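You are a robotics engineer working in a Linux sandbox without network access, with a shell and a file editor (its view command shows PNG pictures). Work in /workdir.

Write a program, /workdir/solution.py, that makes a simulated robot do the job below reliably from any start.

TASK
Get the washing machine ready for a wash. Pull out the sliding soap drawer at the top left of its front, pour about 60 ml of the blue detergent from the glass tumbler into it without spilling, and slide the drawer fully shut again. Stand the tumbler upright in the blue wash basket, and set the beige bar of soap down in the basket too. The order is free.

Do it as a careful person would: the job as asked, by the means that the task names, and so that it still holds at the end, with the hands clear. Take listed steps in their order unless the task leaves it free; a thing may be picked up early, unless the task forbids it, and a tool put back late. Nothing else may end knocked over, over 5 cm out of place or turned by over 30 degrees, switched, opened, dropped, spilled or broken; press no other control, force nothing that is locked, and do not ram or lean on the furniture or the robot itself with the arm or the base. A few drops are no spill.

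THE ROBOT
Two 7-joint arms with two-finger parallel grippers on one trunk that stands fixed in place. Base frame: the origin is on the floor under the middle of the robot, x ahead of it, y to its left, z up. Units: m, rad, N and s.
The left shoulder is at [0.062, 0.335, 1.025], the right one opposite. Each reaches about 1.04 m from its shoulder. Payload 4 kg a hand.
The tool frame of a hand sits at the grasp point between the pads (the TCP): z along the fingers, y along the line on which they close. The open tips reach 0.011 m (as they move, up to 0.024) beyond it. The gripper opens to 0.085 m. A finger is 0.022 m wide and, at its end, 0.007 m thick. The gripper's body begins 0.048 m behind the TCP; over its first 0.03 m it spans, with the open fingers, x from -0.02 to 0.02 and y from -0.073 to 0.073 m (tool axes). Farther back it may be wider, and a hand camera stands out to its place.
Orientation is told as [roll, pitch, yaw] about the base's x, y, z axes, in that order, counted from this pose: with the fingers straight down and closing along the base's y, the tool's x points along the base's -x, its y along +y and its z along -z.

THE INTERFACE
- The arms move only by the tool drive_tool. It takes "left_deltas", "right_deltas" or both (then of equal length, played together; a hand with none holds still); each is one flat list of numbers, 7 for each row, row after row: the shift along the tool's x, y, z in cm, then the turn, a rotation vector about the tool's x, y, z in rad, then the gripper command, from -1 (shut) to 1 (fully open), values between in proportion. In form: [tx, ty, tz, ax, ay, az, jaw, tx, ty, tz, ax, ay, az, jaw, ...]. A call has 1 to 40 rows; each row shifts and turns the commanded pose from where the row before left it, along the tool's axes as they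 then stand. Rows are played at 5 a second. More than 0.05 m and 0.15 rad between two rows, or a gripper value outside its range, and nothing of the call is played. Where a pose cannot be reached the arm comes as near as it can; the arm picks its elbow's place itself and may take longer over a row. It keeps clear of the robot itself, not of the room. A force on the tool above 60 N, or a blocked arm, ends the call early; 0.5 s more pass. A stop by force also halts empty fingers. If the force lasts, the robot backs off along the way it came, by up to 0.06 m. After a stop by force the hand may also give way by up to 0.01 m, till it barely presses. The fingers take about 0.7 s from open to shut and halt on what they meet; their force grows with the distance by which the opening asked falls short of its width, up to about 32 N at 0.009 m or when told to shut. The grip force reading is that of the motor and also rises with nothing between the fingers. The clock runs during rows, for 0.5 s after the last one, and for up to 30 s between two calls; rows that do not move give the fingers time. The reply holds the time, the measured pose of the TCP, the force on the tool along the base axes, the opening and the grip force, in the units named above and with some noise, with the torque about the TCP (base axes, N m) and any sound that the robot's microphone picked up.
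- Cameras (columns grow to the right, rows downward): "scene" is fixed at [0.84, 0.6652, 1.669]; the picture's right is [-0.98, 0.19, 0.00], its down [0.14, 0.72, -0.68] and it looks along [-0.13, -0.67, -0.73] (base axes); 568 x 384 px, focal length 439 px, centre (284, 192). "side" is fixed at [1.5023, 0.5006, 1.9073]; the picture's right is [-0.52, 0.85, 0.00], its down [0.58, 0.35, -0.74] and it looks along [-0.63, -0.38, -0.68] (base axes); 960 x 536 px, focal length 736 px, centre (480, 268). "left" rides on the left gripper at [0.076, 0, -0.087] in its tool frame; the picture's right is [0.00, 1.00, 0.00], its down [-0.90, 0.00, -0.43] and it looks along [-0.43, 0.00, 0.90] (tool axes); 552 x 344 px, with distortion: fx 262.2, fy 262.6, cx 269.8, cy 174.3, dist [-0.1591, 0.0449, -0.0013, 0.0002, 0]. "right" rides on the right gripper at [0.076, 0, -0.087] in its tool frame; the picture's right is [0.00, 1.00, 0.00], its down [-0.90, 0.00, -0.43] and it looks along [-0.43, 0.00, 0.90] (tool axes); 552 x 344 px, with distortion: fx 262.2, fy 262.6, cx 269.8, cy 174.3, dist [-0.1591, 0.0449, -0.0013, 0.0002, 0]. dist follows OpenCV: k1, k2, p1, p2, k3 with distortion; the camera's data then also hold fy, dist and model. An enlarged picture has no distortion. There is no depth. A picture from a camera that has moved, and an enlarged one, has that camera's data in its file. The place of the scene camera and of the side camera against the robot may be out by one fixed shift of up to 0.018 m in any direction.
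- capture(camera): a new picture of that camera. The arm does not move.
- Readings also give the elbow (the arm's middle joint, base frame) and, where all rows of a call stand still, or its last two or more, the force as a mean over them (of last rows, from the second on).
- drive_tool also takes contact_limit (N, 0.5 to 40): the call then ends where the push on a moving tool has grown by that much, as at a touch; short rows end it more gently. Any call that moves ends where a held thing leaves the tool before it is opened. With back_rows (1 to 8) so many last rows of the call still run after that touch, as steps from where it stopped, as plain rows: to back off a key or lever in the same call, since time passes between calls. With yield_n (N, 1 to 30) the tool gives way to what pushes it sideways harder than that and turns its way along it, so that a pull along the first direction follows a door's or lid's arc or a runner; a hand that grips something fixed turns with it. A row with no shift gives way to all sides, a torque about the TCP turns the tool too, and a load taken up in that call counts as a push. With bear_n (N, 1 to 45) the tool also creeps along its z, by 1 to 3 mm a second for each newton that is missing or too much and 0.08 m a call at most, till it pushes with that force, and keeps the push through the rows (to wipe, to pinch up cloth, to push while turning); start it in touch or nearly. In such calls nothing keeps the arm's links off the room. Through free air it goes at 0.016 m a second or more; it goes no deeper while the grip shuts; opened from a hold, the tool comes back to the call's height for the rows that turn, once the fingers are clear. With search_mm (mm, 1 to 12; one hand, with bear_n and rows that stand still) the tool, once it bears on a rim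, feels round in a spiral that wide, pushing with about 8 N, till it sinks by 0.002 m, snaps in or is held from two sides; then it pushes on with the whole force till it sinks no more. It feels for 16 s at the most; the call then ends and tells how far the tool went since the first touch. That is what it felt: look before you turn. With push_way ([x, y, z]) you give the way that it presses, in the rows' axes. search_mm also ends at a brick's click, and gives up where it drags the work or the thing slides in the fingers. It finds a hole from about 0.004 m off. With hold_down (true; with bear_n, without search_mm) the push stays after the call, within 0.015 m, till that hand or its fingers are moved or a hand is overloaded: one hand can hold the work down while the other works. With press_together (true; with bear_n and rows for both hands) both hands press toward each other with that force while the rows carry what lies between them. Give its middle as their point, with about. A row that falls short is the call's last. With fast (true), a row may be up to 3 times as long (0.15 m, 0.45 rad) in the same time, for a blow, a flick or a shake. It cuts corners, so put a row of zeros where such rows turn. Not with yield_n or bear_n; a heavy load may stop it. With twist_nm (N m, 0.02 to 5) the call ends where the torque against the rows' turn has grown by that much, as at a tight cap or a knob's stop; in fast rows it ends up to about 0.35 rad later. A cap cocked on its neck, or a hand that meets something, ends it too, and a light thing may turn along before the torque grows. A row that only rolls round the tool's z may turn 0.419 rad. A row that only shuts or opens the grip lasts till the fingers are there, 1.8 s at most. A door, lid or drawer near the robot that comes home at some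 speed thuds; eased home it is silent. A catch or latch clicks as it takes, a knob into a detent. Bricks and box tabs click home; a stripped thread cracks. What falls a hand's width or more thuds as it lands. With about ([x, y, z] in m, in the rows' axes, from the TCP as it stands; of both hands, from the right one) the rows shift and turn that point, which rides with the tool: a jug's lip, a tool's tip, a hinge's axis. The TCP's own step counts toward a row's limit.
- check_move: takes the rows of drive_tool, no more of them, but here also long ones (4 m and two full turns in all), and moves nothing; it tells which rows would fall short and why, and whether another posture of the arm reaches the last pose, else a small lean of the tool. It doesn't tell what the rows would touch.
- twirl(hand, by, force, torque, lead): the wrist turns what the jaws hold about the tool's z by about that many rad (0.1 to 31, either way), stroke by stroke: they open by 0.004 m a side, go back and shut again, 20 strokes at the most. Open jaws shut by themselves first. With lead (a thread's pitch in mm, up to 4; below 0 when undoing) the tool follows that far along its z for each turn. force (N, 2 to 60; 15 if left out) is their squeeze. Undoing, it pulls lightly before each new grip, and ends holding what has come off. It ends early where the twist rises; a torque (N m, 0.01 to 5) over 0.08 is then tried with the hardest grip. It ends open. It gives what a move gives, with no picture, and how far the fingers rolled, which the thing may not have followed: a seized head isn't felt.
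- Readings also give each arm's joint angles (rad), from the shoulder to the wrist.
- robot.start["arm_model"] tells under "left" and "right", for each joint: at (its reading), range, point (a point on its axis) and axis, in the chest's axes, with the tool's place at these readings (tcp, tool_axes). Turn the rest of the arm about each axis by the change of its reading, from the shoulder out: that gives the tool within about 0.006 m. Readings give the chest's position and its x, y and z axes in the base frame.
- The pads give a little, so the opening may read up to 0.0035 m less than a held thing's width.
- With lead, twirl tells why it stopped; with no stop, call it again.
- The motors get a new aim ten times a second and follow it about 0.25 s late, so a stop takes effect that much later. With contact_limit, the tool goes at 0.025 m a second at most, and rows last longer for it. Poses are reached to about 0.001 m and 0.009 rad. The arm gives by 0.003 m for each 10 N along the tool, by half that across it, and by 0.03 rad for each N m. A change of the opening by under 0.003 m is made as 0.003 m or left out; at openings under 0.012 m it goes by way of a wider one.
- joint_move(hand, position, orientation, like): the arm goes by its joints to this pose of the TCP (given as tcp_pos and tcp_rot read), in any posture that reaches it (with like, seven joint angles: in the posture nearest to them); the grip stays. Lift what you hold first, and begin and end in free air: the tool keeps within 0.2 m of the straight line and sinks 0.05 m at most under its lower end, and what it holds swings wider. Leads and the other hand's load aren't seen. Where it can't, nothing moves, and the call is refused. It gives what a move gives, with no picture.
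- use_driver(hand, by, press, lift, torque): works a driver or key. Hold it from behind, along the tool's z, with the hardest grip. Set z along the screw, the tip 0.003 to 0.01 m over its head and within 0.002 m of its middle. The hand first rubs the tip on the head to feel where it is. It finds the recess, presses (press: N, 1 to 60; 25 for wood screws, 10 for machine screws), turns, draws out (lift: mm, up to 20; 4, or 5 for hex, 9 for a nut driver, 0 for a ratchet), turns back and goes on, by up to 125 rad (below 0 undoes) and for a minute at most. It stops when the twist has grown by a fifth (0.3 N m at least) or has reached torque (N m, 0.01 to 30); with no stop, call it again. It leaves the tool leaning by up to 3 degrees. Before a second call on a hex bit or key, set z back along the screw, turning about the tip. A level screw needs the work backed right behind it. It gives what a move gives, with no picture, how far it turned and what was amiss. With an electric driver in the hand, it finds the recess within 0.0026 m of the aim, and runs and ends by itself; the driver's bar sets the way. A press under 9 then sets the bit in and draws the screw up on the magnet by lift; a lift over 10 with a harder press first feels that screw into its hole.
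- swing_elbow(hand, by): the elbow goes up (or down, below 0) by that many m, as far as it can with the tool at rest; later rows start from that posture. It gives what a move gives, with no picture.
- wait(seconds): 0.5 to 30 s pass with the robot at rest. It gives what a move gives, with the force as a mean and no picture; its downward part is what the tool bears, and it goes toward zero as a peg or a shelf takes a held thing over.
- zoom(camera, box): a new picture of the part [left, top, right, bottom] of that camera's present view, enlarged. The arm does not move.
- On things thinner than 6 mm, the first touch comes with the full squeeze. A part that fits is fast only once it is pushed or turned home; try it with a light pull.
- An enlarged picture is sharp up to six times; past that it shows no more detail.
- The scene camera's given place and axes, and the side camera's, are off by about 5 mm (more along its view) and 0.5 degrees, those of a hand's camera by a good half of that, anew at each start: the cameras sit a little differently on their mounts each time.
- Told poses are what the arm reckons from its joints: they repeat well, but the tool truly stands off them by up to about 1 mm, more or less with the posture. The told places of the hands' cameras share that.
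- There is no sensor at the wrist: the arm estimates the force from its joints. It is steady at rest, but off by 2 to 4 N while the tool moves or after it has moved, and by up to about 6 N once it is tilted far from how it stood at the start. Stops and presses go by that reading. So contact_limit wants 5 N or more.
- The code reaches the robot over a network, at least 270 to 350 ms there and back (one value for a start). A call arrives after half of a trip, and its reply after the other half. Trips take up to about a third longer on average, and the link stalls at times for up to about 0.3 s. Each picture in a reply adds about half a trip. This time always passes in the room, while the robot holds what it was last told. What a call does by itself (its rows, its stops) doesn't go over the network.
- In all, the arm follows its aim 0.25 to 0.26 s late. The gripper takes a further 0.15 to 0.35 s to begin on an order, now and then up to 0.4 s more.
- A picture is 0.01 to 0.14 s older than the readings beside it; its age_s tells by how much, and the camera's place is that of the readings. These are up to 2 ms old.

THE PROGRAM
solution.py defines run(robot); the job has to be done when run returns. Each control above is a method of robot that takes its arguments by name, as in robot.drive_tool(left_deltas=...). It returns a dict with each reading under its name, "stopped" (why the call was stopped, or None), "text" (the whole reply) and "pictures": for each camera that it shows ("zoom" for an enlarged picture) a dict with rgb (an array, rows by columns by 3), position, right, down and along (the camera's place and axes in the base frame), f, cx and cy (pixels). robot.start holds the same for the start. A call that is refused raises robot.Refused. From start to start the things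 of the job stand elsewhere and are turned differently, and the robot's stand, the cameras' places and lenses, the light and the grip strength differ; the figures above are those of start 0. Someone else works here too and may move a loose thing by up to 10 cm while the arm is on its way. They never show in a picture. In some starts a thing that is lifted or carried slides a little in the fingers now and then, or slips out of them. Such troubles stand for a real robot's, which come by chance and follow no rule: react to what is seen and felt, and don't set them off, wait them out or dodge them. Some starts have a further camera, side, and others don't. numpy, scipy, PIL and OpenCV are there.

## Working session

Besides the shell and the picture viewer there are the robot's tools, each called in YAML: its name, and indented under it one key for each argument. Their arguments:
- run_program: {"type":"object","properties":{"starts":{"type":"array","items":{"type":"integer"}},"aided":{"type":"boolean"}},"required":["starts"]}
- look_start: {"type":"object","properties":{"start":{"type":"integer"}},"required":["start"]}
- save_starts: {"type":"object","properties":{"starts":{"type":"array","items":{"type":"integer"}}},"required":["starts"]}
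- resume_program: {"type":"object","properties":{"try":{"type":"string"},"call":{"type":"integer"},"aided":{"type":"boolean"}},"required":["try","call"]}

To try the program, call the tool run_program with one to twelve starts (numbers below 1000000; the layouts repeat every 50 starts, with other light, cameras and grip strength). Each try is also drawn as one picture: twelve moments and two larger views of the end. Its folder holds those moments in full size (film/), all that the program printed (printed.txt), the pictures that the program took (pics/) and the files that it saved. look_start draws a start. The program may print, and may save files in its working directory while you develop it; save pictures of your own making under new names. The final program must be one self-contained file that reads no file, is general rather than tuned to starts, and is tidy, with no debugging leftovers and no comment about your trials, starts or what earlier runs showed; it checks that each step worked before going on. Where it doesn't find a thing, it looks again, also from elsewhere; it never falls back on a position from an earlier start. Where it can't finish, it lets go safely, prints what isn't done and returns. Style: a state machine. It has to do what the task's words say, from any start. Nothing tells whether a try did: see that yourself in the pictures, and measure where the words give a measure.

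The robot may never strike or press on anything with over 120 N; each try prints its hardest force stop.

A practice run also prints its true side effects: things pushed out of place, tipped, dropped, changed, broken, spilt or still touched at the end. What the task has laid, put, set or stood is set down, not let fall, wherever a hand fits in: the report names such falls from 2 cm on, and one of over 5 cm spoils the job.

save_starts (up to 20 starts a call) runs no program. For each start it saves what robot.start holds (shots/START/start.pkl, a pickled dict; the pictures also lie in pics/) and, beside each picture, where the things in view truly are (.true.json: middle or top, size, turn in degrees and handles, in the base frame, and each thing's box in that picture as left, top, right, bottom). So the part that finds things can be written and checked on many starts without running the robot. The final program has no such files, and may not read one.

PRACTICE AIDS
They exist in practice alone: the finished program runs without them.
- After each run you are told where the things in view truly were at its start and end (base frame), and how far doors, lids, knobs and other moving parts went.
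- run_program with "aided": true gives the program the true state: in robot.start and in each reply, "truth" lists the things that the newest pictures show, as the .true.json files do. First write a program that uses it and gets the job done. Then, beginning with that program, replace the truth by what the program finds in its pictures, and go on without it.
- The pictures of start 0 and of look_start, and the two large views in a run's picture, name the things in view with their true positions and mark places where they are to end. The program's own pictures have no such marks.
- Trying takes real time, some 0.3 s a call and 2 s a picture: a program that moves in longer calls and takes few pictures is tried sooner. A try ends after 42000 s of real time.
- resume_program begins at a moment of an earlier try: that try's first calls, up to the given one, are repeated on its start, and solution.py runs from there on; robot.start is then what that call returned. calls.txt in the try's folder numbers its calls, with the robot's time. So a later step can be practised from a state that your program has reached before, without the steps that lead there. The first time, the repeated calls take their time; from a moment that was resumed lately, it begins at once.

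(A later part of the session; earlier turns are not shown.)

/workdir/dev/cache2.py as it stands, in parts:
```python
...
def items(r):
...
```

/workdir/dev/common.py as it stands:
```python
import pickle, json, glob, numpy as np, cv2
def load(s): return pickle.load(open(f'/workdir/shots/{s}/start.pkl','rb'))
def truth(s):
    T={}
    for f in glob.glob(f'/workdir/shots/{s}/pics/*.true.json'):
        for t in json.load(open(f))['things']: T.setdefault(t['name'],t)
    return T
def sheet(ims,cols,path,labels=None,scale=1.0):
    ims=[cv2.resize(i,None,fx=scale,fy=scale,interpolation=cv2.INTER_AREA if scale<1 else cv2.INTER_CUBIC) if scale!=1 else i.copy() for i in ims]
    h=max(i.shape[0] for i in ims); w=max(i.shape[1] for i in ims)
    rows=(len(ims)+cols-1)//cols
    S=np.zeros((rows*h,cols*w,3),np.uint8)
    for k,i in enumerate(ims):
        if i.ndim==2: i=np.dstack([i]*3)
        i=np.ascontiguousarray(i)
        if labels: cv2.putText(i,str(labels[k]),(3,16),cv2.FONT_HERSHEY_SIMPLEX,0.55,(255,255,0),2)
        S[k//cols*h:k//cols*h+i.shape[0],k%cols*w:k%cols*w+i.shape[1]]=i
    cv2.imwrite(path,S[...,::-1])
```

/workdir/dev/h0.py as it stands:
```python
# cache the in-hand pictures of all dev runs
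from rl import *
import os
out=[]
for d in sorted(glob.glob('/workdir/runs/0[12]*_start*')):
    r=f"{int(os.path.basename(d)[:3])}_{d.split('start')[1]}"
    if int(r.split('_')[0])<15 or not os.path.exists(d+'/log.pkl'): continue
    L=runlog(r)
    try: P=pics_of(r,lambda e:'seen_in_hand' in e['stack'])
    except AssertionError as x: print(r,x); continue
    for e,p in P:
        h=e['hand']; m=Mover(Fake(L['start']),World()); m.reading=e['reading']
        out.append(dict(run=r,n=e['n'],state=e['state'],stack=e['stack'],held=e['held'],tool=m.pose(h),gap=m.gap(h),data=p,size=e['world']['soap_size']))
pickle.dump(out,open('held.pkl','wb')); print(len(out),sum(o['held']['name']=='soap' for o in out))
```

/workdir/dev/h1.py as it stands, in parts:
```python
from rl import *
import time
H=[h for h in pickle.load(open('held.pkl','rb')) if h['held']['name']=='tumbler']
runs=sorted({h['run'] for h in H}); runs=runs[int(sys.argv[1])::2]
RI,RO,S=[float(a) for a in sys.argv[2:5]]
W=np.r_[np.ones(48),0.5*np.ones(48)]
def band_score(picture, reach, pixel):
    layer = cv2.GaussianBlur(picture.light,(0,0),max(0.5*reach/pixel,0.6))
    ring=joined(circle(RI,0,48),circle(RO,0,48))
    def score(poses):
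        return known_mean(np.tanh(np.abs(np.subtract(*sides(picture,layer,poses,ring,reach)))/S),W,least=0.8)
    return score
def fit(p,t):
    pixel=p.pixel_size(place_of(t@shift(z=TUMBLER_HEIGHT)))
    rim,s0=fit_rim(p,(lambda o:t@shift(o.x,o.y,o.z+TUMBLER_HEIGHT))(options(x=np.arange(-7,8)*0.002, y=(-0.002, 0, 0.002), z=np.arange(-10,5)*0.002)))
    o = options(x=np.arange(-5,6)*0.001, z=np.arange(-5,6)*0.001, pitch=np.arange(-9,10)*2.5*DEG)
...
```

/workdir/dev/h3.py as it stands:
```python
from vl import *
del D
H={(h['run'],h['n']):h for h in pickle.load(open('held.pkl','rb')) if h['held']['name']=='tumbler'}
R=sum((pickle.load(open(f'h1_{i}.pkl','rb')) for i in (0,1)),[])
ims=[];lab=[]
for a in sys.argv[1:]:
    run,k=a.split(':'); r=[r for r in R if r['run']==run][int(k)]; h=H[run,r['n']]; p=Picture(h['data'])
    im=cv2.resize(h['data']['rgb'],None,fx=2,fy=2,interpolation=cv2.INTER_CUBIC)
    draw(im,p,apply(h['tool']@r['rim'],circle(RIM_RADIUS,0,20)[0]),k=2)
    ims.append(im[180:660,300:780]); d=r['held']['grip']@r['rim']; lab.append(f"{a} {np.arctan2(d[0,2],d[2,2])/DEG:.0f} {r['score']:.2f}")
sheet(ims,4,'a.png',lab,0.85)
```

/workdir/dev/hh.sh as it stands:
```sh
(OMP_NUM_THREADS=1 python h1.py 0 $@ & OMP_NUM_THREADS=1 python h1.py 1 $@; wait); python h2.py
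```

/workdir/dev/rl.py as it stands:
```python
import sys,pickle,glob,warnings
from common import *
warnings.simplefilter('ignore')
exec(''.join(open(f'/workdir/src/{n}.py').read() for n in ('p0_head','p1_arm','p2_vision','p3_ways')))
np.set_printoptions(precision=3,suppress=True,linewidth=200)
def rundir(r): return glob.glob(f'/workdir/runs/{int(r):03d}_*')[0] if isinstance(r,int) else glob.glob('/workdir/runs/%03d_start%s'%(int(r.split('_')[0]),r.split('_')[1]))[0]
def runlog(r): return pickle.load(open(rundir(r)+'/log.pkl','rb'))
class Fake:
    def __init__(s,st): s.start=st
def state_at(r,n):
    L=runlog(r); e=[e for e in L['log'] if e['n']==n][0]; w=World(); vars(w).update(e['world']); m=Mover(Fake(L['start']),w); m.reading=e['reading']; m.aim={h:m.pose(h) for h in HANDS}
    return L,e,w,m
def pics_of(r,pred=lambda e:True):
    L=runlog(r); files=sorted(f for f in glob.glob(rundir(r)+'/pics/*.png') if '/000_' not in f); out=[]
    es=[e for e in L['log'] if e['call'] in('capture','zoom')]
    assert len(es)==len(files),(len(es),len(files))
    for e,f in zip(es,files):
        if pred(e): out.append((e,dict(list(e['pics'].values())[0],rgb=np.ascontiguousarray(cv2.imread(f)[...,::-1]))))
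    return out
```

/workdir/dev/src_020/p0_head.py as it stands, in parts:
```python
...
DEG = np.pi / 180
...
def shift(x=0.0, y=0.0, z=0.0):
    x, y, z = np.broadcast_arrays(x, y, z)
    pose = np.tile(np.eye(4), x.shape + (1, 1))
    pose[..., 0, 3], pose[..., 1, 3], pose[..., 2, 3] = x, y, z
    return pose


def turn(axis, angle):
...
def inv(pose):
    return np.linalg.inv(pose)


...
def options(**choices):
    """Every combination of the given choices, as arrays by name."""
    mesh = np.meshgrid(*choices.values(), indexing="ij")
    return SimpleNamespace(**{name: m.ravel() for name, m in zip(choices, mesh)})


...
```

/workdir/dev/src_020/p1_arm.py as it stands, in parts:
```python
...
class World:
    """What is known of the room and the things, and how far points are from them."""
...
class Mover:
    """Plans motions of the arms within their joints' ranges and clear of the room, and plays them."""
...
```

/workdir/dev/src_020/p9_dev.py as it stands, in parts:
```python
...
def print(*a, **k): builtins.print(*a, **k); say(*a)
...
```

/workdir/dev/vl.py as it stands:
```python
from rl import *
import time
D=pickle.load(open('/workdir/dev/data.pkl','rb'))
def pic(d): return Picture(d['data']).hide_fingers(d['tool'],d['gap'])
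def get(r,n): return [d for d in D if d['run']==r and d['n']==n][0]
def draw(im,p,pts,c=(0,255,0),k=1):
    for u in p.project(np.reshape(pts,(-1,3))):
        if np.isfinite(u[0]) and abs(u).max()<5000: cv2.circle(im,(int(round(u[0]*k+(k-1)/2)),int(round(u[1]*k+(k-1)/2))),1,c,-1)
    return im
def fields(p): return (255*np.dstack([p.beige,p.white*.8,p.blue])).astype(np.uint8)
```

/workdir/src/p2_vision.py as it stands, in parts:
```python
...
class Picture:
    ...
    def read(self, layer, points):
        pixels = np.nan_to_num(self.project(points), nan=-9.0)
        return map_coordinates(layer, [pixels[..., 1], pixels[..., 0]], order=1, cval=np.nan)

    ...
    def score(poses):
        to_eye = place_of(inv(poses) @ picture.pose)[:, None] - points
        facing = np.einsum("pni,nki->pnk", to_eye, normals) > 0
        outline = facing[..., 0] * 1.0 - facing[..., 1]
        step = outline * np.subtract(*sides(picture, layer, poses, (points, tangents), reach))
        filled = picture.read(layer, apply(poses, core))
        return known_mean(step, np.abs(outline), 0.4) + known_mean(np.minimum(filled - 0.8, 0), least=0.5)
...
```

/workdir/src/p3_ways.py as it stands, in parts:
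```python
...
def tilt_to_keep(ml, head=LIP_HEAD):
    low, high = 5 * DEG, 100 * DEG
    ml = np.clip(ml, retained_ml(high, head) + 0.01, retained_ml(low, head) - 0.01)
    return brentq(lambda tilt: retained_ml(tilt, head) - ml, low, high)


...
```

```bash
cd /workdir/dev; diff <(cat src_020/p4_job.py src_020/p3_ways.py) <(cat ../src/p4_job.py ../src/p3_ways.py) | grep '^[<>]' | cut -c1-150; ./mk.sh 0 2:move 3:slip 4:slide 6:nearer 8:giveup 12:slip 13:move 14:slide 15:nearer; cd ..; ./build.sh dev
```

```text
<             self.put_aside()
>             try:
>                 self.put_aside()
>             except NoWay:
>                 self.lower_till_it_stands()
<         for _ in range(5):
>         for slack in 0.004 * np.arange(1, 6):       # each view reads a little differently, so ask less each time
<             elif not slid and (moved or 0) < 0.008:
>             elif slid < slack and (moved or 0) < slack + 0.004:
<         """The tilt that leaves a dose less than there was; more, step by step, where pours fall short."""
<         lag = np.clip(self.pours[-1] - tilt_to_keep(self.left_ml), 0, 15 * DEG) if self.pours else 0.0
<         return tilt_to_keep(self.full_ml - DOSE_ML) + lag * (1 - 0.5 ** len(self.pours))
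>         """The tilt that leaves a dose less than there was; more, step by step, where pours keep falling short."""
>         lag = self.pours[-1] - tilt_to_keep(self.left_ml) if self.pours else 0.0
>         return tilt_to_keep(self.full_ml - DOSE_ML) + np.clip(lag, 0, min(len(self.pours) ** 2, 15) * DEG)
<                 self.world.stand(name, plans[-1].keys[2] @ inv(self.held.grip))
>                 self.world.stand(name, plans[-1].keys[-2] @ inv(self.held.grip))
<                 far, angle = apart(keys[:, 2], plans[-1].keys[2])
>                 far, angle = apart(keys[:, -2], plans[-1].keys[-2])
<             onto, over, down, off = self.way_aside()
<             self.carry([onto, over])
>             onto, high, over, down, off = self.way_aside()
>             self.carry([onto, high, over])
<         """Keys: onto the top, over a spot that suits the hand nearest the basket, down, hand off."""
>         """Keys: onto the top, level to a spot that suits the hand nearest the basket, just over it, down, off."""
<         return sequence(onto @ grip, shift(z=0.025) @ down, down, shift(z=0.04) @ down @ shift(z=-0.09)), cost
>         high, over = shift(z=onto[2, 3] - TOP) @ down, shift(z=0.025) @ down
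>         return sequence(onto @ grip, high, over, down, shift(z=0.04) @ down @ shift(z=-0.09)), cost
== 0
  calls 95 ml 50 drawer 0.000 in True True 4s
== 2:move
  ! moved basket
  calls 101 ml 50 drawer 0.000 in True True 8s
== 3:slip
  ! slip tumbler 0.023
  released tumbler 23 mm up
take_to_pour: the tumbler has slipped from the fingers
  calls 113 ml 50 drawer 0.000 in True True 6s
== 4:slide
  ! slide tumbler 0.023
take_to_pour: the tumbler has slid in the fingers
  calls 114 ml 50 drawer 0.000 in True True 8s
== 6:nearer
  calls 123 ml 50 drawer 0.000 in True True 11s
== 8:giveup
stow: x
recover: x
recover: x
recover: x
recover: x
recover: x
recover: x
recover: x
recover: x
Not done: the soap is not in the basket
Not done: the dose of detergent is not in the drawer
Not done: the tumbler does not stand in the basket
  calls 29 ml 110 drawer 0.000 in False False 3s
== 12:slip
  ! slip tumbler 0.023
  released tumbler 23 mm up
take_to_pour: the tumbler has slipped from the fingers
  calls 113 ml 50 drawer 0.000 in True True 8s
== 13:move
  ! moved basket
  calls 102 ml 50 drawer 0.000 in True True 8s
== 14:slide
  ! slide soap 0.046
take_for_basket: the soap has slid in the fingers
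  calls 94 ml 50 drawer 0.000 in True True 9s
== 15:nearer
  calls 119 ml 50 drawer 0.000 in True True 10s
2050 ../solution.py
```

run_program:
  starts: [97,99,100,104,107,109,114,115,116,143,144,146]

```text
start 97: the program ran to its end; ended at 416 s after 173 calls; force stops 0; side effects: none; picture: runs/022_start97/film.png
truly, at the start (base frame, m): washing machine soap drawer middle [0.836, 0.133, 0.77], slid to 0.0 (shut 0.0, open 0.2); detergent tumbler middle [0.886, 0.121, 0.895], turned -35.0 degrees; wash basket middle [0.868, -0.258, 0.905], turned -164.0 degrees; laundry soap middle [0.571, -0.107, 0.87], turned 55.0 degrees; washing machine start button middle [0.466, -0.119, 0.76], slid to -0.0 (shut 0.0, open 0.002); red pepper middle [0.434, -0.366, 0.815], turned -135.0 degrees
truly, at the end (base frame, m): washing machine soap drawer middle [0.836, 0.133, 0.77], slid to -0.0 (shut 0.0, open 0.2); detergent tumbler middle [0.945, -0.209, 0.899], turned -55.0 degrees; wash basket middle [0.868, -0.258, 0.905], turned -164.0 degrees; laundry soap middle [0.85, -0.25, 0.874], turned 5.0 degrees; pepper roaster lid middle [0.323, -0.662, 0.938], turned to -0.0 degrees (shut 0.0, open 100.0); pepper roaster dial middle [0.228, -0.567, 0.838], turned to 0.0 degrees (shut 0.0, open 180.0); pepper roaster middle [0.345, -0.684, 0.861], turned -135.0 degrees; red pepper middle [0.434, -0.366, 0.815], turned -135.0 degrees
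truly, parts that move: washing machine soap drawer slides from 0 (shut) to 200 (open) mm: 0 at the start, 0 to 168.7 on the way, -0 at the end; washing machine start button slides from 0 (shut) to 2 (open) mm: -0 at the start, -0 to -0 on the way, -0 at the end; pepper roaster lid turns from 0 (shut) to 100 (open) degrees: -0 at the start, -0 to -0 on the way, -0 at the end; pepper roaster dial turns from 0 (shut) to 180 (open) degrees: 0 at the start, 0 to 0 on the way, 0 at the end; washing machine program dial turns from 0 (shut) to 315 (open) degrees: -0 at the start, -0 to -0 on the way, -0 at the end; washing machine door turns from 0 (shut) to 130 (open) degrees: 0 at the start, 0 to 0 on the way, 0 at the end
take_for_basket: the soap has slid in the fingers
90 ml in the tumbler, 0 ml poured
28 ml in the tumbler, 62 ml poured
== end #173 t=416 wall=2420

start 99: the program ran to its end; ended at 330 s after 134 calls; force stops 0; side effects: none; picture: runs/022_start99/film.png
truly, at the start (base frame, m): washing machine soap drawer middle [0.872, 0.169, 0.77], slid to 0.0 (shut 0.0, open 0.2); detergent tumbler middle [0.897, 0.105, 0.895], turned 48.0 degrees; wash basket middle [0.803, -0.269, 0.905], turned 142.0 degrees; laundry soap middle [0.639, -0.069, 0.87], turned -34.0 degrees; red pepper middle [0.47, -0.331, 0.815], turned -135.0 degrees
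truly, at the end (base frame, m): washing machine soap drawer middle [0.872, 0.169, 0.77], slid to -0.0 (shut 0.0, open 0.2); detergent tumbler middle [0.862, -0.293, 0.899], turned 15.0 degrees; wash basket middle [0.803, -0.269, 0.905], turned 142.0 degrees; laundry soap middle [0.759, -0.258, 0.874], turned -5.0 degrees; pepper roaster lid middle [0.358, -0.627, 0.938], turned to -0.0 degrees (shut 0.0, open 100.0); pepper roaster dial middle [0.263, -0.532, 0.838], turned to 0.0 degrees (shut 0.0, open 180.0); pepper roaster middle [0.38, -0.649, 0.861], turned -135.0 degrees; red pepper middle [0.47, -0.331, 0.815], turned -135.0 degrees
truly, parts that move: washing machine soap drawer slides from 0 (shut) to 200 (open) mm: 0 at the start, 0 to 169 on the way, -0 at the end; pepper roaster lid turns from 0 (shut) to 100 (open) degrees: -0 at the start, -0 to -0 on the way, -0 at the end; pepper roaster dial turns from 0 (shut) to 180 (open) degrees: 0 at the start, 0 to 0 on the way, 0 at the end; washing machine program dial turns from 0 (shut) to 315 (open) degrees: -0 at the start, -0 to -0 on the way, -0 at the end; washing machine power button slides from 0 (shut) to 2 (open) mm: -0 at the start, -0 to -0 on the way, -0 at the end; washing machine door turns from 0 (shut) to 130 (open) degrees: 0 at the start, 0 to 0 on the way, 0 at the end
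93 ml in the tumbler, 0 ml poured
25 ml in the tumbler, 68 ml poured
== end #134 t=330 wall=2313

start 100: the program ran to its end; ended at 349 s after 143 calls; force stops 0; side effects: none; picture: runs/022_start100/film.png
truly, at the start (base frame, m): washing machine soap drawer middle [0.872, 0.098, 0.77], slid to 0.0 (shut 0.0, open 0.2); detergent tumbler middle [0.883, 0.043, 0.895], turned 148.0 degrees; wash basket middle [0.993, -0.133, 0.905], turned 41.0 degrees; laundry soap middle [0.638, -0.156, 0.87], turned 109.0 degrees; washing machine start button middle [0.501, -0.155, 0.76], slid to -0.0 (shut 0.0, open 0.002); washing machine power button middle [0.575, -0.08, 0.76], slid to -0.0 (shut 0.0, open 0.002); red pepper middle [0.47, -0.401, 0.815], turned -135.0 degrees
truly, at the end (base frame, m): washing machine soap drawer middle [0.872, 0.098, 0.77], slid to -0.0 (shut 0.0, open 0.2); detergent tumbler middle [1.008, -0.103, 0.899], turned 115.0 degrees; wash basket middle [0.993, -0.133, 0.905], turned 41.0 degrees; laundry soap middle [0.969, -0.174, 0.874], turned 175.0 degrees; pepper roaster lid middle [0.358, -0.697, 0.938], turned to -0.0 degrees (shut 0.0, open 100.0); pepper roaster dial middle [0.263, -0.602, 0.838], turned to 0.0 degrees (shut 0.0, open 180.0); pepper roaster middle [0.38, -0.72, 0.861], turned -135.0 degrees; red pepper middle [0.47, -0.401, 0.815], turned -135.0 degrees
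truly, parts that move: washing machine soap drawer slides from 0 (shut) to 200 (open) mm: 0 at the start, 0 to 170.5 on the way, -0 at the end; washing machine start button slides from 0 (shut) to 2 (open) mm: -0 at the start, -0 to -0 on the way, -0 at the end; washing machine power button slides from 0 (shut) to 2 (open) mm: -0 at the start, -0 to -0 on the way, -0 at the end; pepper roaster lid turns from 0 (shut) to 100 (open) degrees: -0 at the start, -0 to -0 on the way, -0 at the end; pepper roaster dial turns from 0 (shut) to 180 (open) degrees: 0 at the start, 0 to 0 on the way, 0 at the end; washing machine program dial turns from 0 (shut) to 315 (open) degrees: -0 at the start, -0 to -0 on the way, -0 at the end; washing machine door turns from 0 (shut) to 130 (open) degrees: 0 at the start, 0 to 0 on the way, 0 at the end
101 ml in the tumbler, 0 ml poured
41 ml in the tumbler, 60 ml poured
== end #143 t=349 wall=2261

start 104: the program ran to its end; ended at 371 s after 147 calls; force stops 0; side effects: none; picture: runs/022_start104/film.png
truly, at the start (base frame, m): washing machine soap drawer middle [0.836, 0.133, 0.77], slid to 0.0 (shut 0.0, open 0.2); detergent tumbler middle [0.86, 0.091, 0.895], turned 17.0 degrees; wash basket middle [0.985, -0.182, 0.905], turned 38.0 degrees; laundry soap middle [0.575, -0.115, 0.87], turned -101.0 degrees; washing machine start button middle [0.466, -0.119, 0.76], slid to -0.0 (shut 0.0, open 0.002); washing machine power button middle [0.54, -0.045, 0.76], slid to -0.0 (shut 0.0, open 0.002); red pepper middle [0.434, -0.366, 0.815], turned -135.0 degrees
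truly, at the end (base frame, m): washing machine soap drawer middle [0.836, 0.133, 0.77], slid to -0.0 (shut 0.0, open 0.2); detergent tumbler middle [1.017, -0.156, 0.899], turned -16.0 degrees; wash basket middle [0.985, -0.182, 0.905], turned 38.0 degrees; laundry soap middle [0.995, -0.232, 0.874], turned 165.0 degrees; pepper roaster lid middle [0.323, -0.662, 0.938], turned to -0.0 degrees (shut 0.0, open 100.0); pepper roaster dial middle [0.228, -0.567, 0.838], turned to 0.0 degrees (shut 0.0, open 180.0); pepper roaster middle [0.345, -0.684, 0.861], turned -135.0 degrees; red pepper middle [0.434, -0.366, 0.815], turned -135.0 degrees
truly, parts that move: washing machine soap drawer slides from 0 (shut) to 200 (open) mm: 0 at the start, 0 to 170.1 on the way, -0 at the end; washing machine start button slides from 0 (shut) to 2 (open) mm: -0 at the start, -0 to -0 on the way, -0 at the end; washing machine power button slides from 0 (shut) to 2 (open) mm: -0 at the start, -0 to -0 on the way, -0 at the end; pepper roaster lid turns from 0 (shut) to 100 (open) degrees: -0 at the start, -0 to -0 on the way, -0 at the end; pepper roaster dial turns from 0 (shut) to 180 (open) degrees: 0 at the start, 0 to 0 on the way, 0 at the end; washing machine program dial turns from 0 (shut) to 315 (open) degrees: -0 at the start, -0 to -0 on the way, -0 at the end; washing machine door turns from 0 (shut) to 130 (open) degrees: 0 at the start, 0 to 0 on the way, 0 at the end
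110 ml in the tumbler, 0 ml poured
54 ml in the tumbler, 57 ml poured
== end #147 t=371 wall=2375

start 107: the program ran to its end; ended at 386 s after 151 calls; force stops 0; side effects: none; picture: runs/022_start107/film.png
truly, at the start (base frame, m): washing machine soap drawer middle [0.686, -0.497, 0.77], slid to 0.0 (shut 0.0, open 0.2); detergent tumbler middle [0.661, -0.556, 0.895], turned 55.0 degrees; wash basket middle [0.622, -0.821, 0.905], turned 0.0 degrees; laundry soap middle [0.337, -0.47, 0.87], turned -90.0 degrees
truly, at the end (base frame, m): washing machine soap drawer middle [0.686, -0.497, 0.77], slid to -0.0 (shut 0.0, open 0.2); detergent tumbler middle [0.608, -0.877, 0.899], turned 55.0 degrees; wash basket middle [0.622, -0.821, 0.905], turned 0.0 degrees; laundry soap middle [0.611, -0.794, 0.874], turned -170.0 degrees; pepper roaster lid middle [-0.24, -0.696, 0.938], turned to -0.0 degrees (shut 0.0, open 100.0); red pepper middle [0.048, -0.566, 0.815], turned 180.0 degrees; pepper roaster dial middle [-0.24, -0.562, 0.838], turned to 0.0 degrees (shut 0.0, open 180.0); pepper roaster middle [-0.24, -0.728, 0.861], turned -180.0 degrees
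truly, parts that move: washing machine soap drawer slides from 0 (shut) to 200 (open) mm: 0 at the start, 0 to 168.2 on the way, -0 at the end; washing machine start button slides from 0 (shut) to 2 (open) mm: -0 at the start, -0 to -0 on the way, -0 at the end; washing machine power button slides from 0 (shut) to 2 (open) mm: -0 at the start, -0 to -0 on the way, -0 at the end; pepper roaster lid turns from 0 (shut) to 100 (open) degrees: -0 at the start, -0 to -0 on the way, -0 at the end; pepper roaster dial turns from 0 (shut) to 180 (open) degrees: 0 at the start, 0 to 0 on the way, 0 at the end; washing machine program dial turns from 0 (shut) to 315 (open) degrees: -0 at the start, -0 to -0 on the way, -0 at the end; washing machine door turns from 0 (shut) to 130 (open) degrees: 0 at the start, 0 to 0 on the way, 0 at the end; boiler tap turns from 0 (shut) to 90 (open) degrees: 0 at the start, 0 to 0 on the way, 0 at the end
102 ml in the tumbler, 0 ml poured
40 ml in the tumbler, 61 ml poured
== end #151 t=386 wall=2346

start 109: the program ran to its end; ended at 374 s after 150 calls; force stops 0; side effects: none; picture: runs/022_start109/film.png
truly, at the start (base frame, m): washing machine soap drawer middle [0.872, 0.098, 0.77], slid to 0.0 (shut 0.0, open 0.2); detergent tumbler middle [0.923, 0.08, 0.895], turned 92.0 degrees; wash basket middle [0.838, -0.35, 0.905], turned -116.0 degrees; laundry soap middle [0.602, -0.139, 0.87], turned -95.0 degrees; washing machine start button middle [0.501, -0.154, 0.76], slid to -0.0 (shut 0.0, open 0.002); washing machine power button middle [0.575, -0.08, 0.76], slid to -0.0 (shut 0.0, open 0.002); red pepper middle [0.47, -0.401, 0.815], turned -135.0 degrees; washing machine program dial middle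 [0.679, 0.035, 0.776], turned to -0.0 degrees (shut 0.0, open 315.0)
truly, at the end (base frame, m): washing machine soap drawer middle [0.872, 0.098, 0.77], slid to -0.0 (shut 0.0, open 0.2); detergent tumbler middle [0.892, -0.294, 0.899], turned 69.0 degrees; wash basket middle [0.838, -0.35, 0.905], turned -116.0 degrees; laundry soap middle [0.832, -0.431, 0.874], turned 126.0 degrees; pepper roaster lid middle [0.358, -0.697, 0.938], turned to -0.0 degrees (shut 0.0, open 100.0); pepper roaster dial middle [0.263, -0.602, 0.838], turned to 0.0 degrees (shut 0.0, open 180.0); pepper roaster middle [0.381, -0.72, 0.861], turned -135.0 degrees; red pepper middle [0.47, -0.401, 0.815], turned -135.0 degrees
truly, parts that move: washing machine soap drawer slides from 0 (shut) to 200 (open) mm: 0 at the start, 0 to 170 on the way, -0 at the end; washing machine start button slides from 0 (shut) to 2 (open) mm: -0 at the start, -0 to -0 on the way, -0 at the end; washing machine power button slides from 0 (shut) to 2 (open) mm: -0 at the start, -0 to -0 on the way, -0 at the end; washing machine program dial turns from 0 (shut) to 315 (open) degrees: -0 at the start, -0 to -0 on the way, -0 at the end; pepper roaster lid turns from 0 (shut) to 100 (open) degrees: -0 at the start, -0 to -0 on the way, -0 at the end; pepper roaster dial turns from 0 (shut) to 180 (open) degrees: 0 at the start, 0 to 0 on the way, 0 at the end; washing machine door turns from 0 (shut) to 130 (open) degrees: 0 at the start, 0 to 0 on the way, 0 at the end
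90 ml in the tumbler, 0 ml poured
29 ml in the tumbler, 61 ml poured
== end #150 t=373 wall=2380

start 114: the program ran to its end; ended at 338 s after 129 calls; force stops 0; side effects: none; picture: runs/022_start114/film.png
truly, at the start (base frame, m): washing machine soap drawer middle [0.685, -0.547, 0.77], slid to 0.0 (shut 0.0, open 0.2); detergent tumbler middle [0.687, -0.58, 0.895], turned -6.0 degrees; wash basket middle [0.598, -0.832, 0.905], turned -35.0 degrees; laundry soap middle [0.337, -0.52, 0.87], turned -90.0 degrees
truly, at the end (base frame, m): washing machine soap drawer middle [0.685, -0.547, 0.77], slid to -0.0 (shut 0.0, open 0.2); detergent tumbler middle [0.663, -0.893, 0.899], turned 1.0 degrees; wash basket middle [0.598, -0.832, 0.905], turned -35.0 degrees; laundry soap middle [0.562, -0.808, 0.874], turned 90.0 degrees; pepper roaster lid middle [-0.24, -0.746, 0.938], turned to -0.0 degrees (shut 0.0, open 100.0); red pepper middle [0.048, -0.616, 0.815], turned 180.0 degrees; pepper roaster dial middle [-0.24, -0.612, 0.838], turned to 0.0 degrees (shut 0.0, open 180.0); pepper roaster middle [-0.24, -0.778, 0.861], turned 180.0 degrees
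truly, parts that move: washing machine soap drawer slides from 0 (shut) to 200 (open) mm: 0 at the start, 0 to 169.6 on the way, -0 at the end; pepper roaster lid turns from 0 (shut) to 100 (open) degrees: -0 at the start, -0 to -0 on the way, -0 at the end; pepper roaster dial turns from 0 (shut) to 180 (open) degrees: 0 at the start, 0 to 0 on the way, 0 at the end; washing machine program dial turns from 0 (shut) to 315 (open) degrees: -0 at the start, -0 to -0 on the way, -0 at the end; washing machine power button slides from 0 (shut) to 2 (open) mm: -0 at the start, -0 to -0 on the way, -0 at the end; washing machine door turns from 0 (shut) to 130 (open) degrees: 0 at the start, 0 to 0 on the way, 0 at the end; boiler tap turns from 0 (shut) to 90 (open) degrees: 0 at the start, 0 to 0 on the way, 0 at the end; cold tap turns from 0 (shut) to 85 (open) degrees: 0 at the start, 0 to 0 on the way, 0 at the end
111 ml in the tumbler, 0 ml poured
50 ml in the tumbler, 60 ml poured
== end #129 t=337 wall=2348

start 115: the program ran to its end; ended at 359 s after 150 calls; force stops 0; side effects: none; picture: runs/022_start115/film.png
truly, at the start (base frame, m): washing machine soap drawer middle [0.836, 0.134, 0.77], slid to 0.0 (shut 0.0, open 0.2); detergent tumbler middle [0.845, 0.082, 0.895], turned -108.0 degrees; wash basket middle [0.851, -0.311, 0.905], turned -120.0 degrees; laundry soap middle [0.584, -0.08, 0.87], turned -30.0 degrees; red pepper middle [0.434, -0.366, 0.815], turned -135.0 degrees; washing machine start button middle [0.466, -0.119, 0.76], slid to -0.0 (shut 0.0, open 0.002); washing machine power button middle [0.54, -0.045, 0.76], slid to -0.0 (shut 0.0, open 0.002); washing machine program dial middle [0.644, 0.071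, 0.776], turned to -0.0 degrees (shut 0.0, open 315.0)
truly, at the end (base frame, m): washing machine soap drawer middle [0.836, 0.134, 0.77], slid to -0.0 (shut 0.0, open 0.2); detergent tumbler middle [0.934, -0.256, 0.899], turned -135.0 degrees; wash basket middle [0.851, -0.311, 0.905], turned -120.0 degrees; laundry soap middle [0.858, -0.367, 0.874], turned -15.0 degrees; pepper roaster lid middle [0.323, -0.662, 0.938], turned to -0.0 degrees (shut 0.0, open 100.0); pepper roaster dial middle [0.228, -0.567, 0.838], turned to 0.0 degrees (shut 0.0, open 180.0); pepper roaster middle [0.345, -0.684, 0.861], turned -135.0 degrees; red pepper middle [0.434, -0.366, 0.815], turned -135.0 degrees
truly, parts that move: washing machine soap drawer slides from 0 (shut) to 200 (open) mm: 0 at the start, 0 to 171 on the way, -0 at the end; washing machine start button slides from 0 (shut) to 2 (open) mm: -0 at the start, -0 to -0 on the way, -0 at the end; washing machine power button slides from 0 (shut) to 2 (open) mm: -0 at the start, -0 to -0 on the way, -0 at the end; washing machine program dial turns from 0 (shut) to 315 (open) degrees: -0 at the start, -0 to -0 on the way, -0 at the end; pepper roaster lid turns from 0 (shut) to 100 (open) degrees: -0 at the start, -0 to -0 on the way, -0 at the end; pepper roaster dial turns from 0 (shut) to 180 (open) degrees: 0 at the start, 0 to 0 on the way, 0 at the end; washing machine door turns from 0 (shut) to 130 (open) degrees: 0 at the start, 0 to 0 on the way, 0 at the end
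114 ml in the tumbler, 0 ml poured
56 ml in the tumbler, 58 ml poured
== end #150 t=359 wall=2345

start 116: the program ran to its end; ended at 608 s after 271 calls; force stops 0; side effects: none; picture: runs/022_start116/film.png
truly, at the start (base frame, m): washing machine soap drawer middle [0.836, 0.133, 0.77], slid to 0.0 (shut 0.0, open 0.2); detergent tumbler middle [0.897, 0.105, 0.895], turned -32.0 degrees; wash basket middle [0.972, -0.105, 0.905], turned -137.0 degrees; laundry soap middle [0.611, -0.127, 0.87], turned 78.0 degrees; washing machine start button middle [0.466, -0.119, 0.76], slid to -0.0 (shut 0.0, open 0.002); washing machine power button middle [0.54, -0.045, 0.76], slid to -0.0 (shut 0.0, open 0.002); red pepper middle [0.434, -0.366, 0.815], turned -135.0 degrees
truly, at the end (base frame, m): washing machine soap drawer middle [0.836, 0.133, 0.77], slid to 0.0 (shut 0.0, open 0.2); detergent tumbler middle [0.986, -0.168, 0.899], turned -39.0 degrees; wash basket middle [0.972, -0.105, 0.905], turned -137.0 degrees; laundry soap middle [0.991, -0.093, 0.874], turned 15.0 degrees; pepper roaster lid middle [0.323, -0.662, 0.938], turned to -0.0 degrees (shut 0.0, open 100.0); pepper roaster dial middle [0.228, -0.567, 0.838], turned to 0.0 degrees (shut 0.0, open 180.0); pepper roaster middle [0.345, -0.684, 0.861], turned -135.0 degrees; red pepper middle [0.434, -0.366, 0.815], turned -135.0 degrees
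truly, parts that move: washing machine soap drawer slides from 0 (shut) to 200 (open) mm: 0 at the start, 0 to 169.3 on the way, 0 at the end; washing machine start button slides from 0 (shut) to 2 (open) mm: -0 at the start, -0 to -0 on the way, -0 at the end; washing machine power button slides from 0 (shut) to 2 (open) mm: -0 at the start, -0 to -0 on the way, -0 at the end; pepper roaster lid turns from 0 (shut) to 100 (open) degrees: -0 at the start, -0 to -0 on the way, -0 at the end; pepper roaster dial turns from 0 (shut) to 180 (open) degrees: 0 at the start, 0 to 0 on the way, 0 at the end; washing machine program dial turns from 0 (shut) to 315 (open) degrees: -0 at the start, -0 to -0 on the way, -0 at the end; washing machine door turns from 0 (shut) to 130 (open) degrees: 0 at the start, 0 to 0 on the way, 0 at the end; boiler tap turns from 0 (shut) to 90 (open) degrees: 0 at the start, 0 to 0 on the way, 0 at the end
   #36 t=84 stop: stopped in row 8 (right hand): the held thing left the tool; the comma F=[1.7, -1.2, -3.2]
take_for_basket: the soap has slipped from the fingers
   #72 t=161 stop: stopped in row 7 (right hand): the held thing left the tool; the comma F=[1.0, -0.3, -3.1]
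take_for_basket: the soap has slipped from the fingers
97 ml in the tumbler, 0 ml poured
57 ml in the tumbler, 40 ml poured
25 ml in the tumbler, 72 ml poured
take_for_basket: the tumbler has slid in the fingers
== end #271 t=608 wall=2751

start 143: the program ran to its end; ended at 363 s after 143 calls; force stops 0; side effects: none; picture: runs/022_start143/film.png
truly, at the start (base frame, m): washing machine soap drawer middle [0.597, 0.186, 0.77], slid to 0.0 (shut 0.0, open 0.2); detergent tumbler middle [0.641, 0.181, 0.895], turned -19.0 degrees; wash basket middle [0.886, 0.149, 0.905], turned -71.0 degrees; laundry soap middle [0.553, -0.152, 0.87], turned -88.0 degrees; washing machine power button middle [0.514, -0.15, 0.76], slid to -0.0 (shut 0.0, open 0.002); washing machine program dial middle [0.506, 0.005, 0.776], turned to -0.0 degrees (shut 0.0, open 315.0); washing machine start button middle [0.514, -0.255, 0.76], slid to -0.0 (shut 0.0, open 0.002)
truly, at the end (base frame, m): washing machine soap drawer middle [0.597, 0.186, 0.77], slid to -0.0 (shut 0.0, open 0.2); detergent tumbler middle [0.953, 0.077, 0.899], turned -9.0 degrees; wash basket middle [0.886, 0.149, 0.905], turned -71.0 degrees; laundry soap middle [0.904, 0.185, 0.874], turned -10.0 degrees
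truly, parts that move: washing machine soap drawer slides from 0 (shut) to 200 (open) mm: 0 at the start, 0 to 170.2 on the way, -0 at the end; washing machine power button slides from 0 (shut) to 2 (open) mm: -0 at the start, -0 to -0 on the way, -0 at the end; washing machine program dial turns from 0 (shut) to 315 (open) degrees: -0 at the start, -0 to -0 on the way, -0 at the end; washing machine start button slides from 0 (shut) to 2 (open) mm: -0 at the start, -0 to -0 on the way, -0 at the end; boiler tap turns from 0 (shut) to 90 (open) degrees: 0 at the start, 0 to 0 on the way, 0 at the end; cold tap turns from 0 (shut) to 85 (open) degrees: 0 at the start, 0 to 0 on the way, 0 at the end; washing machine door turns from 0 (shut) to 130 (open) degrees: 0 at the start, 0 to 0 on the way, 0 at the end; pepper roaster dial turns from 0 (shut) to 180 (open) degrees: 0 at the start, 0 to 0 on the way, 0 at the end
120 ml in the tumbler, 0 ml poured
58 ml in the tumbler, 62 ml poured
== end #143 t=362 wall=2402

start 144: the program ran to its end; ended at 342 s after 143 calls; force stops 0; side effects: none; picture: runs/022_start144/film.png
truly, at the start (base frame, m): washing machine soap drawer middle [0.872, 0.169, 0.77], slid to 0.0 (shut 0.0, open 0.2); detergent tumbler middle [0.892, 0.118, 0.895], turned 142.0 degrees; wash basket middle [0.95, -0.217, 0.905], turned 45.0 degrees; laundry soap middle [0.591, -0.055, 0.87], turned 23.0 degrees; washing machine start button middle [0.501, -0.084, 0.76], slid to -0.0 (shut 0.0, open 0.002)
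truly, at the end (base frame, m): washing machine soap drawer middle [0.872, 0.169, 0.77], slid to -0.0 (shut 0.0, open 0.2); detergent tumbler middle [1.007, -0.199, 0.899], turned 116.0 degrees; wash basket middle [0.951, -0.217, 0.905], turned 45.0 degrees; laundry soap middle [0.917, -0.251, 0.874], turned -5.0 degrees; pepper roaster lid middle [0.358, -0.627, 0.938], turned to -0.0 degrees (shut 0.0, open 100.0); pepper roaster dial middle [0.263, -0.532, 0.838], turned to 0.0 degrees (shut 0.0, open 180.0); pepper roaster middle [0.381, -0.649, 0.861], turned -135.0 degrees; red pepper middle [0.47, -0.33, 0.815], turned -135.0 degrees
truly, parts that move: washing machine soap drawer slides from 0 (shut) to 200 (open) mm: 0 at the start, 0 to 170.3 on the way, -0 at the end; washing machine start button slides from 0 (shut) to 2 (open) mm: -0 at the start, -0 to -0 on the way, -0 at the end; pepper roaster lid turns from 0 (shut) to 100 (open) degrees: -0 at the start, -0 to -0 on the way, -0 at the end; pepper roaster dial turns from 0 (shut) to 180 (open) degrees: 0 at the start, 0 to 0 on the way, 0 at the end; washing machine program dial turns from 0 (shut) to 315 (open) degrees: -0 at the start, -0 to -0 on the way, -0 at the end; washing machine door turns from 0 (shut) to 130 (open) degrees: 0 at the start, 0 to 0 on the way, 0 at the end; linen cupboard left door turns from 0 (shut) to 100 (open) degrees: 0 at the start, 0 to 0 on the way, 0 at the end
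118 ml in the tumbler, 0 ml poured
58 ml in the tumbler, 61 ml poured
== end #143 t=342 wall=2177

start 146: the program ran to its end; ended at 380 s after 148 calls; force stops 0; side effects: none; picture: runs/022_start146/film.png
truly, at the start (base frame, m): washing machine soap drawer middle [0.872, 0.098, 0.77], slid to 0.0 (shut 0.0, open 0.2); detergent tumbler middle [0.887, 0.045, 0.895], turned 31.0 degrees; wash basket middle [0.822, -0.354, 0.905], turned 125.0 degrees; laundry soap middle [0.602, -0.115, 0.87], turned 95.0 degrees; red pepper middle [0.47, -0.401, 0.815], turned -135.0 degrees; washing machine start button middle [0.501, -0.155, 0.76], slid to -0.0 (shut 0.0, open 0.002); washing machine power button middle [0.575, -0.08, 0.76], slid to -0.0 (shut 0.0, open 0.002)
truly, at the end (base frame, m): washing machine soap drawer middle [0.872, 0.098, 0.77], slid to -0.0 (shut 0.0, open 0.2); detergent tumbler middle [0.898, -0.407, 0.899], turned -4.0 degrees; wash basket middle [0.822, -0.354, 0.905], turned 125.0 degrees; laundry soap middle [0.812, -0.343, 0.874], turned -45.0 degrees; pepper roaster lid middle [0.358, -0.697, 0.938], turned to -0.0 degrees (shut 0.0, open 100.0); pepper roaster dial middle [0.263, -0.602, 0.838], turned to 0.0 degrees (shut 0.0, open 180.0); pepper roaster middle [0.38, -0.72, 0.861], turned -135.0 degrees; red pepper middle [0.47, -0.401, 0.815], turned -135.0 degrees
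truly, parts that move: washing machine soap drawer slides from 0 (shut) to 200 (open) mm: 0 at the start, 0 to 170.1 on the way, -0 at the end; washing machine start button slides from 0 (shut) to 2 (open) mm: -0 at the start, -0 to -0 on the way, -0 at the end; washing machine power button slides from 0 (shut) to 2 (open) mm: -0 at the start, -0 to -0 on the way, -0 at the end; pepper roaster lid turns from 0 (shut) to 100 (open) degrees: -0 at the start, -0 to -0 on the way, -0 at the end; pepper roaster dial turns from 0 (shut) to 180 (open) degrees: 0 at the start, 0 to 0 on the way, 0 at the end; washing machine program dial turns from 0 (shut) to 315 (open) degrees: -0 at the start, -0 to -0 on the way, -0 at the end; washing machine door turns from 0 (shut) to 130 (open) degrees: 0 at the start, 0 to 0 on the way, 0 at the end
91 ml in the tumbler, 0 ml poured
27 ml in the tumbler, 63 ml poured
== end #148 t=380 wall=2377
```

```bash
cd /workdir/dev; sed -n '/take_to_pour/,/shut_drawer/p' ../runs/022_start116/detail.txt | grep -v "tumbler \[\|basket\|plan" | cut -c1-90; echo; sed -n '/take_to_pour/,/shut_drawer/p' ../runs/022_start99/detail.txt | grep -v "basket\|plan" | cut -c1-90
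python h0.py
python - <<'E'
s=open('h1.py').read()
s=s.replace("import time\n",'''import time
def climb(score, pose, x=0.0, y=0.0, z=0.0, yaw=0.0, pitch=0.0, halvings=3):
    steps = dict(x=x, y=y, z=z, yaw=yaw, pitch=pitch)
    o = options(**{name: (0.0, -step, step) if step else (0.0,) for name, step in steps.items()})
    for size in 0.5 ** np.arange(halvings + 1):
        moves = shift(size * o.x, size * o.y, size * o.z) @ turn("z", size * o.yaw) @ turn("y", size * o.pitch)
        for _ in range(10):
            scores = score(pose @ moves)
            pose = pose @ moves[scores.argmax()]
            if not scores.argmax():
                break
    return pose, scores.max()
exec(open('/workdir/src/p2_vision.py').read().split('def fit_rim')[1].join(['def fit_rim','']).split('def find_tumbler')[0])
''',1)
open('h1.py','w').write(s)
E
bash hh.sh 0.0304 0.0325 0.3 | grep '^22'
```

```text
== #126 t=288 wall=439 take_to_pour
97 ml in the tumbler, 0 ml poured
   #147 in hand [2. 4. 0.] [0.38 0.18] gap 0.0576 F 31
   #149 in hand [ 0.  0. -0.] [0.36 0.  ] gap 0.0576 F 30
   #151 in hand [-1. -0.  0.] [0.39 0.  ] gap 0.0576 F 30
== #151 t=322 wall=503 pour
   #153 in hand [-0. -0.  1.] [0.54 0.  ] gap 0.0576 F 31
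   #155 in hand [ 1. -0.  1.] [0.87 0.06] gap 0.0576 F 30
   #157 in hand [1. 1. 0.] [0.76 0.02] gap 0.0576 F 31
   #159 in hand [ 3. -0. -2.] [0.49 0.  ] gap 0.0568 F 29
   #162 in hand [ 3. -0. -2.] [0.45 0.  ] gap 0.0568 F 29
== #165 t=366 wall=1380 gauge
   #166 in hand [ 2. -0.  1.] [0.57 0.  ] gap 0.0568 F 29
   #168 in hand [ 3. -0. -0.] [0.5 0. ] gap 0.0568 F 28
57 ml in the tumbler, 40 ml poured
== #174 t=385 wall=1471 take_to_pour
   #186 in hand [ 1.  4. -1.] [0.4 0. ] gap 0.0572 F 31
   #188 in hand [0. 1. 0.] [0.4 0. ] gap 0.0572 F 31
   #190 in hand [-0.  1.  1.] [0.43 0.  ] gap 0.0572 F 30
== #190 t=409 wall=1526 pour
   #192 in hand [ 1.  0. -0.] [0.6 0. ] gap 0.0572 F 31
   #194 in hand [6. 1. 2.] [0.7 0. ] gap 0.0564 F 28
   #196 in hand [-0. -0.  1.] [0.6  0.17] gap 0.0564 F 28
   #198 in hand [-0. -0.  0.] [0.54 0.26] gap 0.0564 F 28
   #201 in hand [-0. -0.  1.] [0.57 0.  ] gap 0.0564 F 28
== #204 t=452 wall=2283 gauge
   #205 in hand [-1. -0.  1.] [0.74 0.  ] gap 0.0564 F 28
   #207 in hand [ 0. -0. -1.] [0.4 0. ] gap 0.0564 F 28
   #209 t=467 stop: stopped in row 20 (left hand): the force on the tool changed by as muc
25 ml in the tumbler, 72 ml poured
== #213 t=471 wall=2326 shut_drawer

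== #56 t=142 wall=224 take_to_pour
   #61 tumbler [0.893 0.104] 0 moved 6 [0.58 0.   4.63]
   #62 tumbler [0.893 0.104] 0 moved 0 [0.58 0.   4.63]
93 ml in the tumbler, 0 ml poured
   #65 tumbler [0.894 0.104] 0 moved 2 [0.58 0.   3.88]
   #67 tumbler [0.893 0.105] 0 moved 2 [0.58 0.32 5.  ]
   #70 in hand [ 4.  2. -0.] [0.62 0.  ] gap 0.0580 F 42
   #72 in hand [-0. -0.  0.] [0.62 0.  ] gap 0.0576 F 42
   #74 in hand [-0. -0.  0.] [0.63 0.  ] gap 0.0576 F 41
== #74 t=168 wall=267 pour
   #76 in hand [ 3. -0.  3.] [0.69 0.02] gap 0.0564 F 36
   #78 in hand [0. 0. 0.] [0.81 0.06] gap 0.0564 F 37
   #80 in hand [ 1. -0.  0.] [0.6 0. ] gap 0.0564 F 36
   #82 in hand [ 1.  0. -0.] [0.43 0.  ] gap 0.0564 F 36
   #85 in hand [ 1.  0. -0.] [0.56 0.  ] gap 0.0564 F 36
== #88 t=213 wall=1170 gauge
   #89 in hand [-0.  0.  0.] [0.81 0.  ] gap 0.0564 F 36
   #91 in hand [ 0.  0. -0.] [0.51 0.28] gap 0.0564 F 36
   #93 t=228 stop: stopped in row 18 (left hand): the force on the tool changed by as muc 
   #96 tumbler [ 0.709 -0.   ] 0 moved 4 [0.74 0.   3.5 ]
25 ml in the tumbler, 68 ml poured
== #97 t=232 wall=1213 shut_drawer
1057 247
22_100 60  | [0] 0 0 p0 p0 p1 p-1 p-2 -2 -1 | [-3] -1 1 0
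22_104 57  | [-1] -2 1 p0 p0 p0 p-1 p-1 0 -1 | [-1] -2 0 1(1,3) 1
22_107 61  | [-1] 0 0 p-1 p2 p0 p-2 p-2 -1 -1 | [-1] 0 1 0
22_109 61  | [1] 0 -1 p0 p-1 p-2 p-2 p-2 -1 -2 | [1] 0 -2 0 0
22_114 60  | [1] -1 -1 p-1 p-1 p-1 p-3 p-1 -1 -2 | [0] -2 2(4,1) 1(4,1) 1(5,4)
22_115 58  | [0] 1 0 p0 p-1 p-2 p-1 p-1 0 -1 | [1] -1 -1 -2 -1
22_116 40,72  | [0] -1 -1 p0 p-1 p-1 p-3 p-4 -4 -3 | [1] -1 -1 p-1 p1(6,1) p1(6,2) p1(6,1) p1(6,1) 0(5,1) 1(5,1) | [-1] 0(-13,7) | [0] -1 0 0
22_143 62  | [-1] 0 0 p1 p2 p0 p1 p0 0 1 | [0] 2 -2 0 1
22_144 61  | [0] 0 0 p0 p-1 p-2 p-3 p-2 -1 -4 | [1] 1 1 -1
22_146 63  | [1] 1 0 p0 p-1 p-3 p-2 p-1 -1 -2 | [0] 0 1 -1 0
22_97 62  | [2] -3 -1 p-1 p-2 p-2 p-3 p-3 -3 -3 | [-3] 3 2 2 2
22_99 68  | [2] 0 0 p1(3,2) p0(4,2) p1(4,2) p0(5,1) p0(4,2) 0(3,2) 0(3,1) | [0] 0 0 -1
```

```bash
cd /workdir/dev; python h3.py 22_116:2 22_116:5 22_116:6 22_116:7 22_116:8 22_116:13 22_116:14 22_116:17 22_99:2 22_99:3 22_99:7 22_109:7; python - <<'E'
from rl import *
for r in ('22_116','22_99','22_109','21_94'):
    L=runlog(r)
    for e in L['log']:
        if e['call']=='wait' and e['kw']['seconds']==9:
            m=Mover(Fake(L['start']),World()); m.reading=e['reading']; T=m.pose(e['hand']); t=T@inv(e['held']['grip']); up=inv(t)[:3,2]
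            print(r,e['n'],'tilt',np.arccos(t[2,2])/DEG,'azimuth',np.arctan2(-up[1],-up[0])/DEG,'dip',-np.arcsin(e['held']['grip'][2,2])/DEG)
for ml in (25,37,57): print(ml,tilt_to_keep(ml)/DEG)
E
```

```text
22_116 161 tilt 72.46659823553918 azimuth -10.092107420970923 dip 20.0
22_116 200 tilt 73.76196919123672 azimuth -9.653040907307064 dip 20.0
22_99 84 tilt 73.6585143342495 azimuth -20.01574724906438 dip 20.0
22_109 91 tilt 74.6258647960022 azimuth -19.897380782373702 dip 20.0
21_94 92 tilt 66.94530349863373 azimuth -9.891611661914553 dip 20.0
21_94 129 tilt 69.17602699961208 azimuth -9.750947483788414 dip 20.0
25 76.54448751761385
37 72.636757056136
57 66.90528282099486
```

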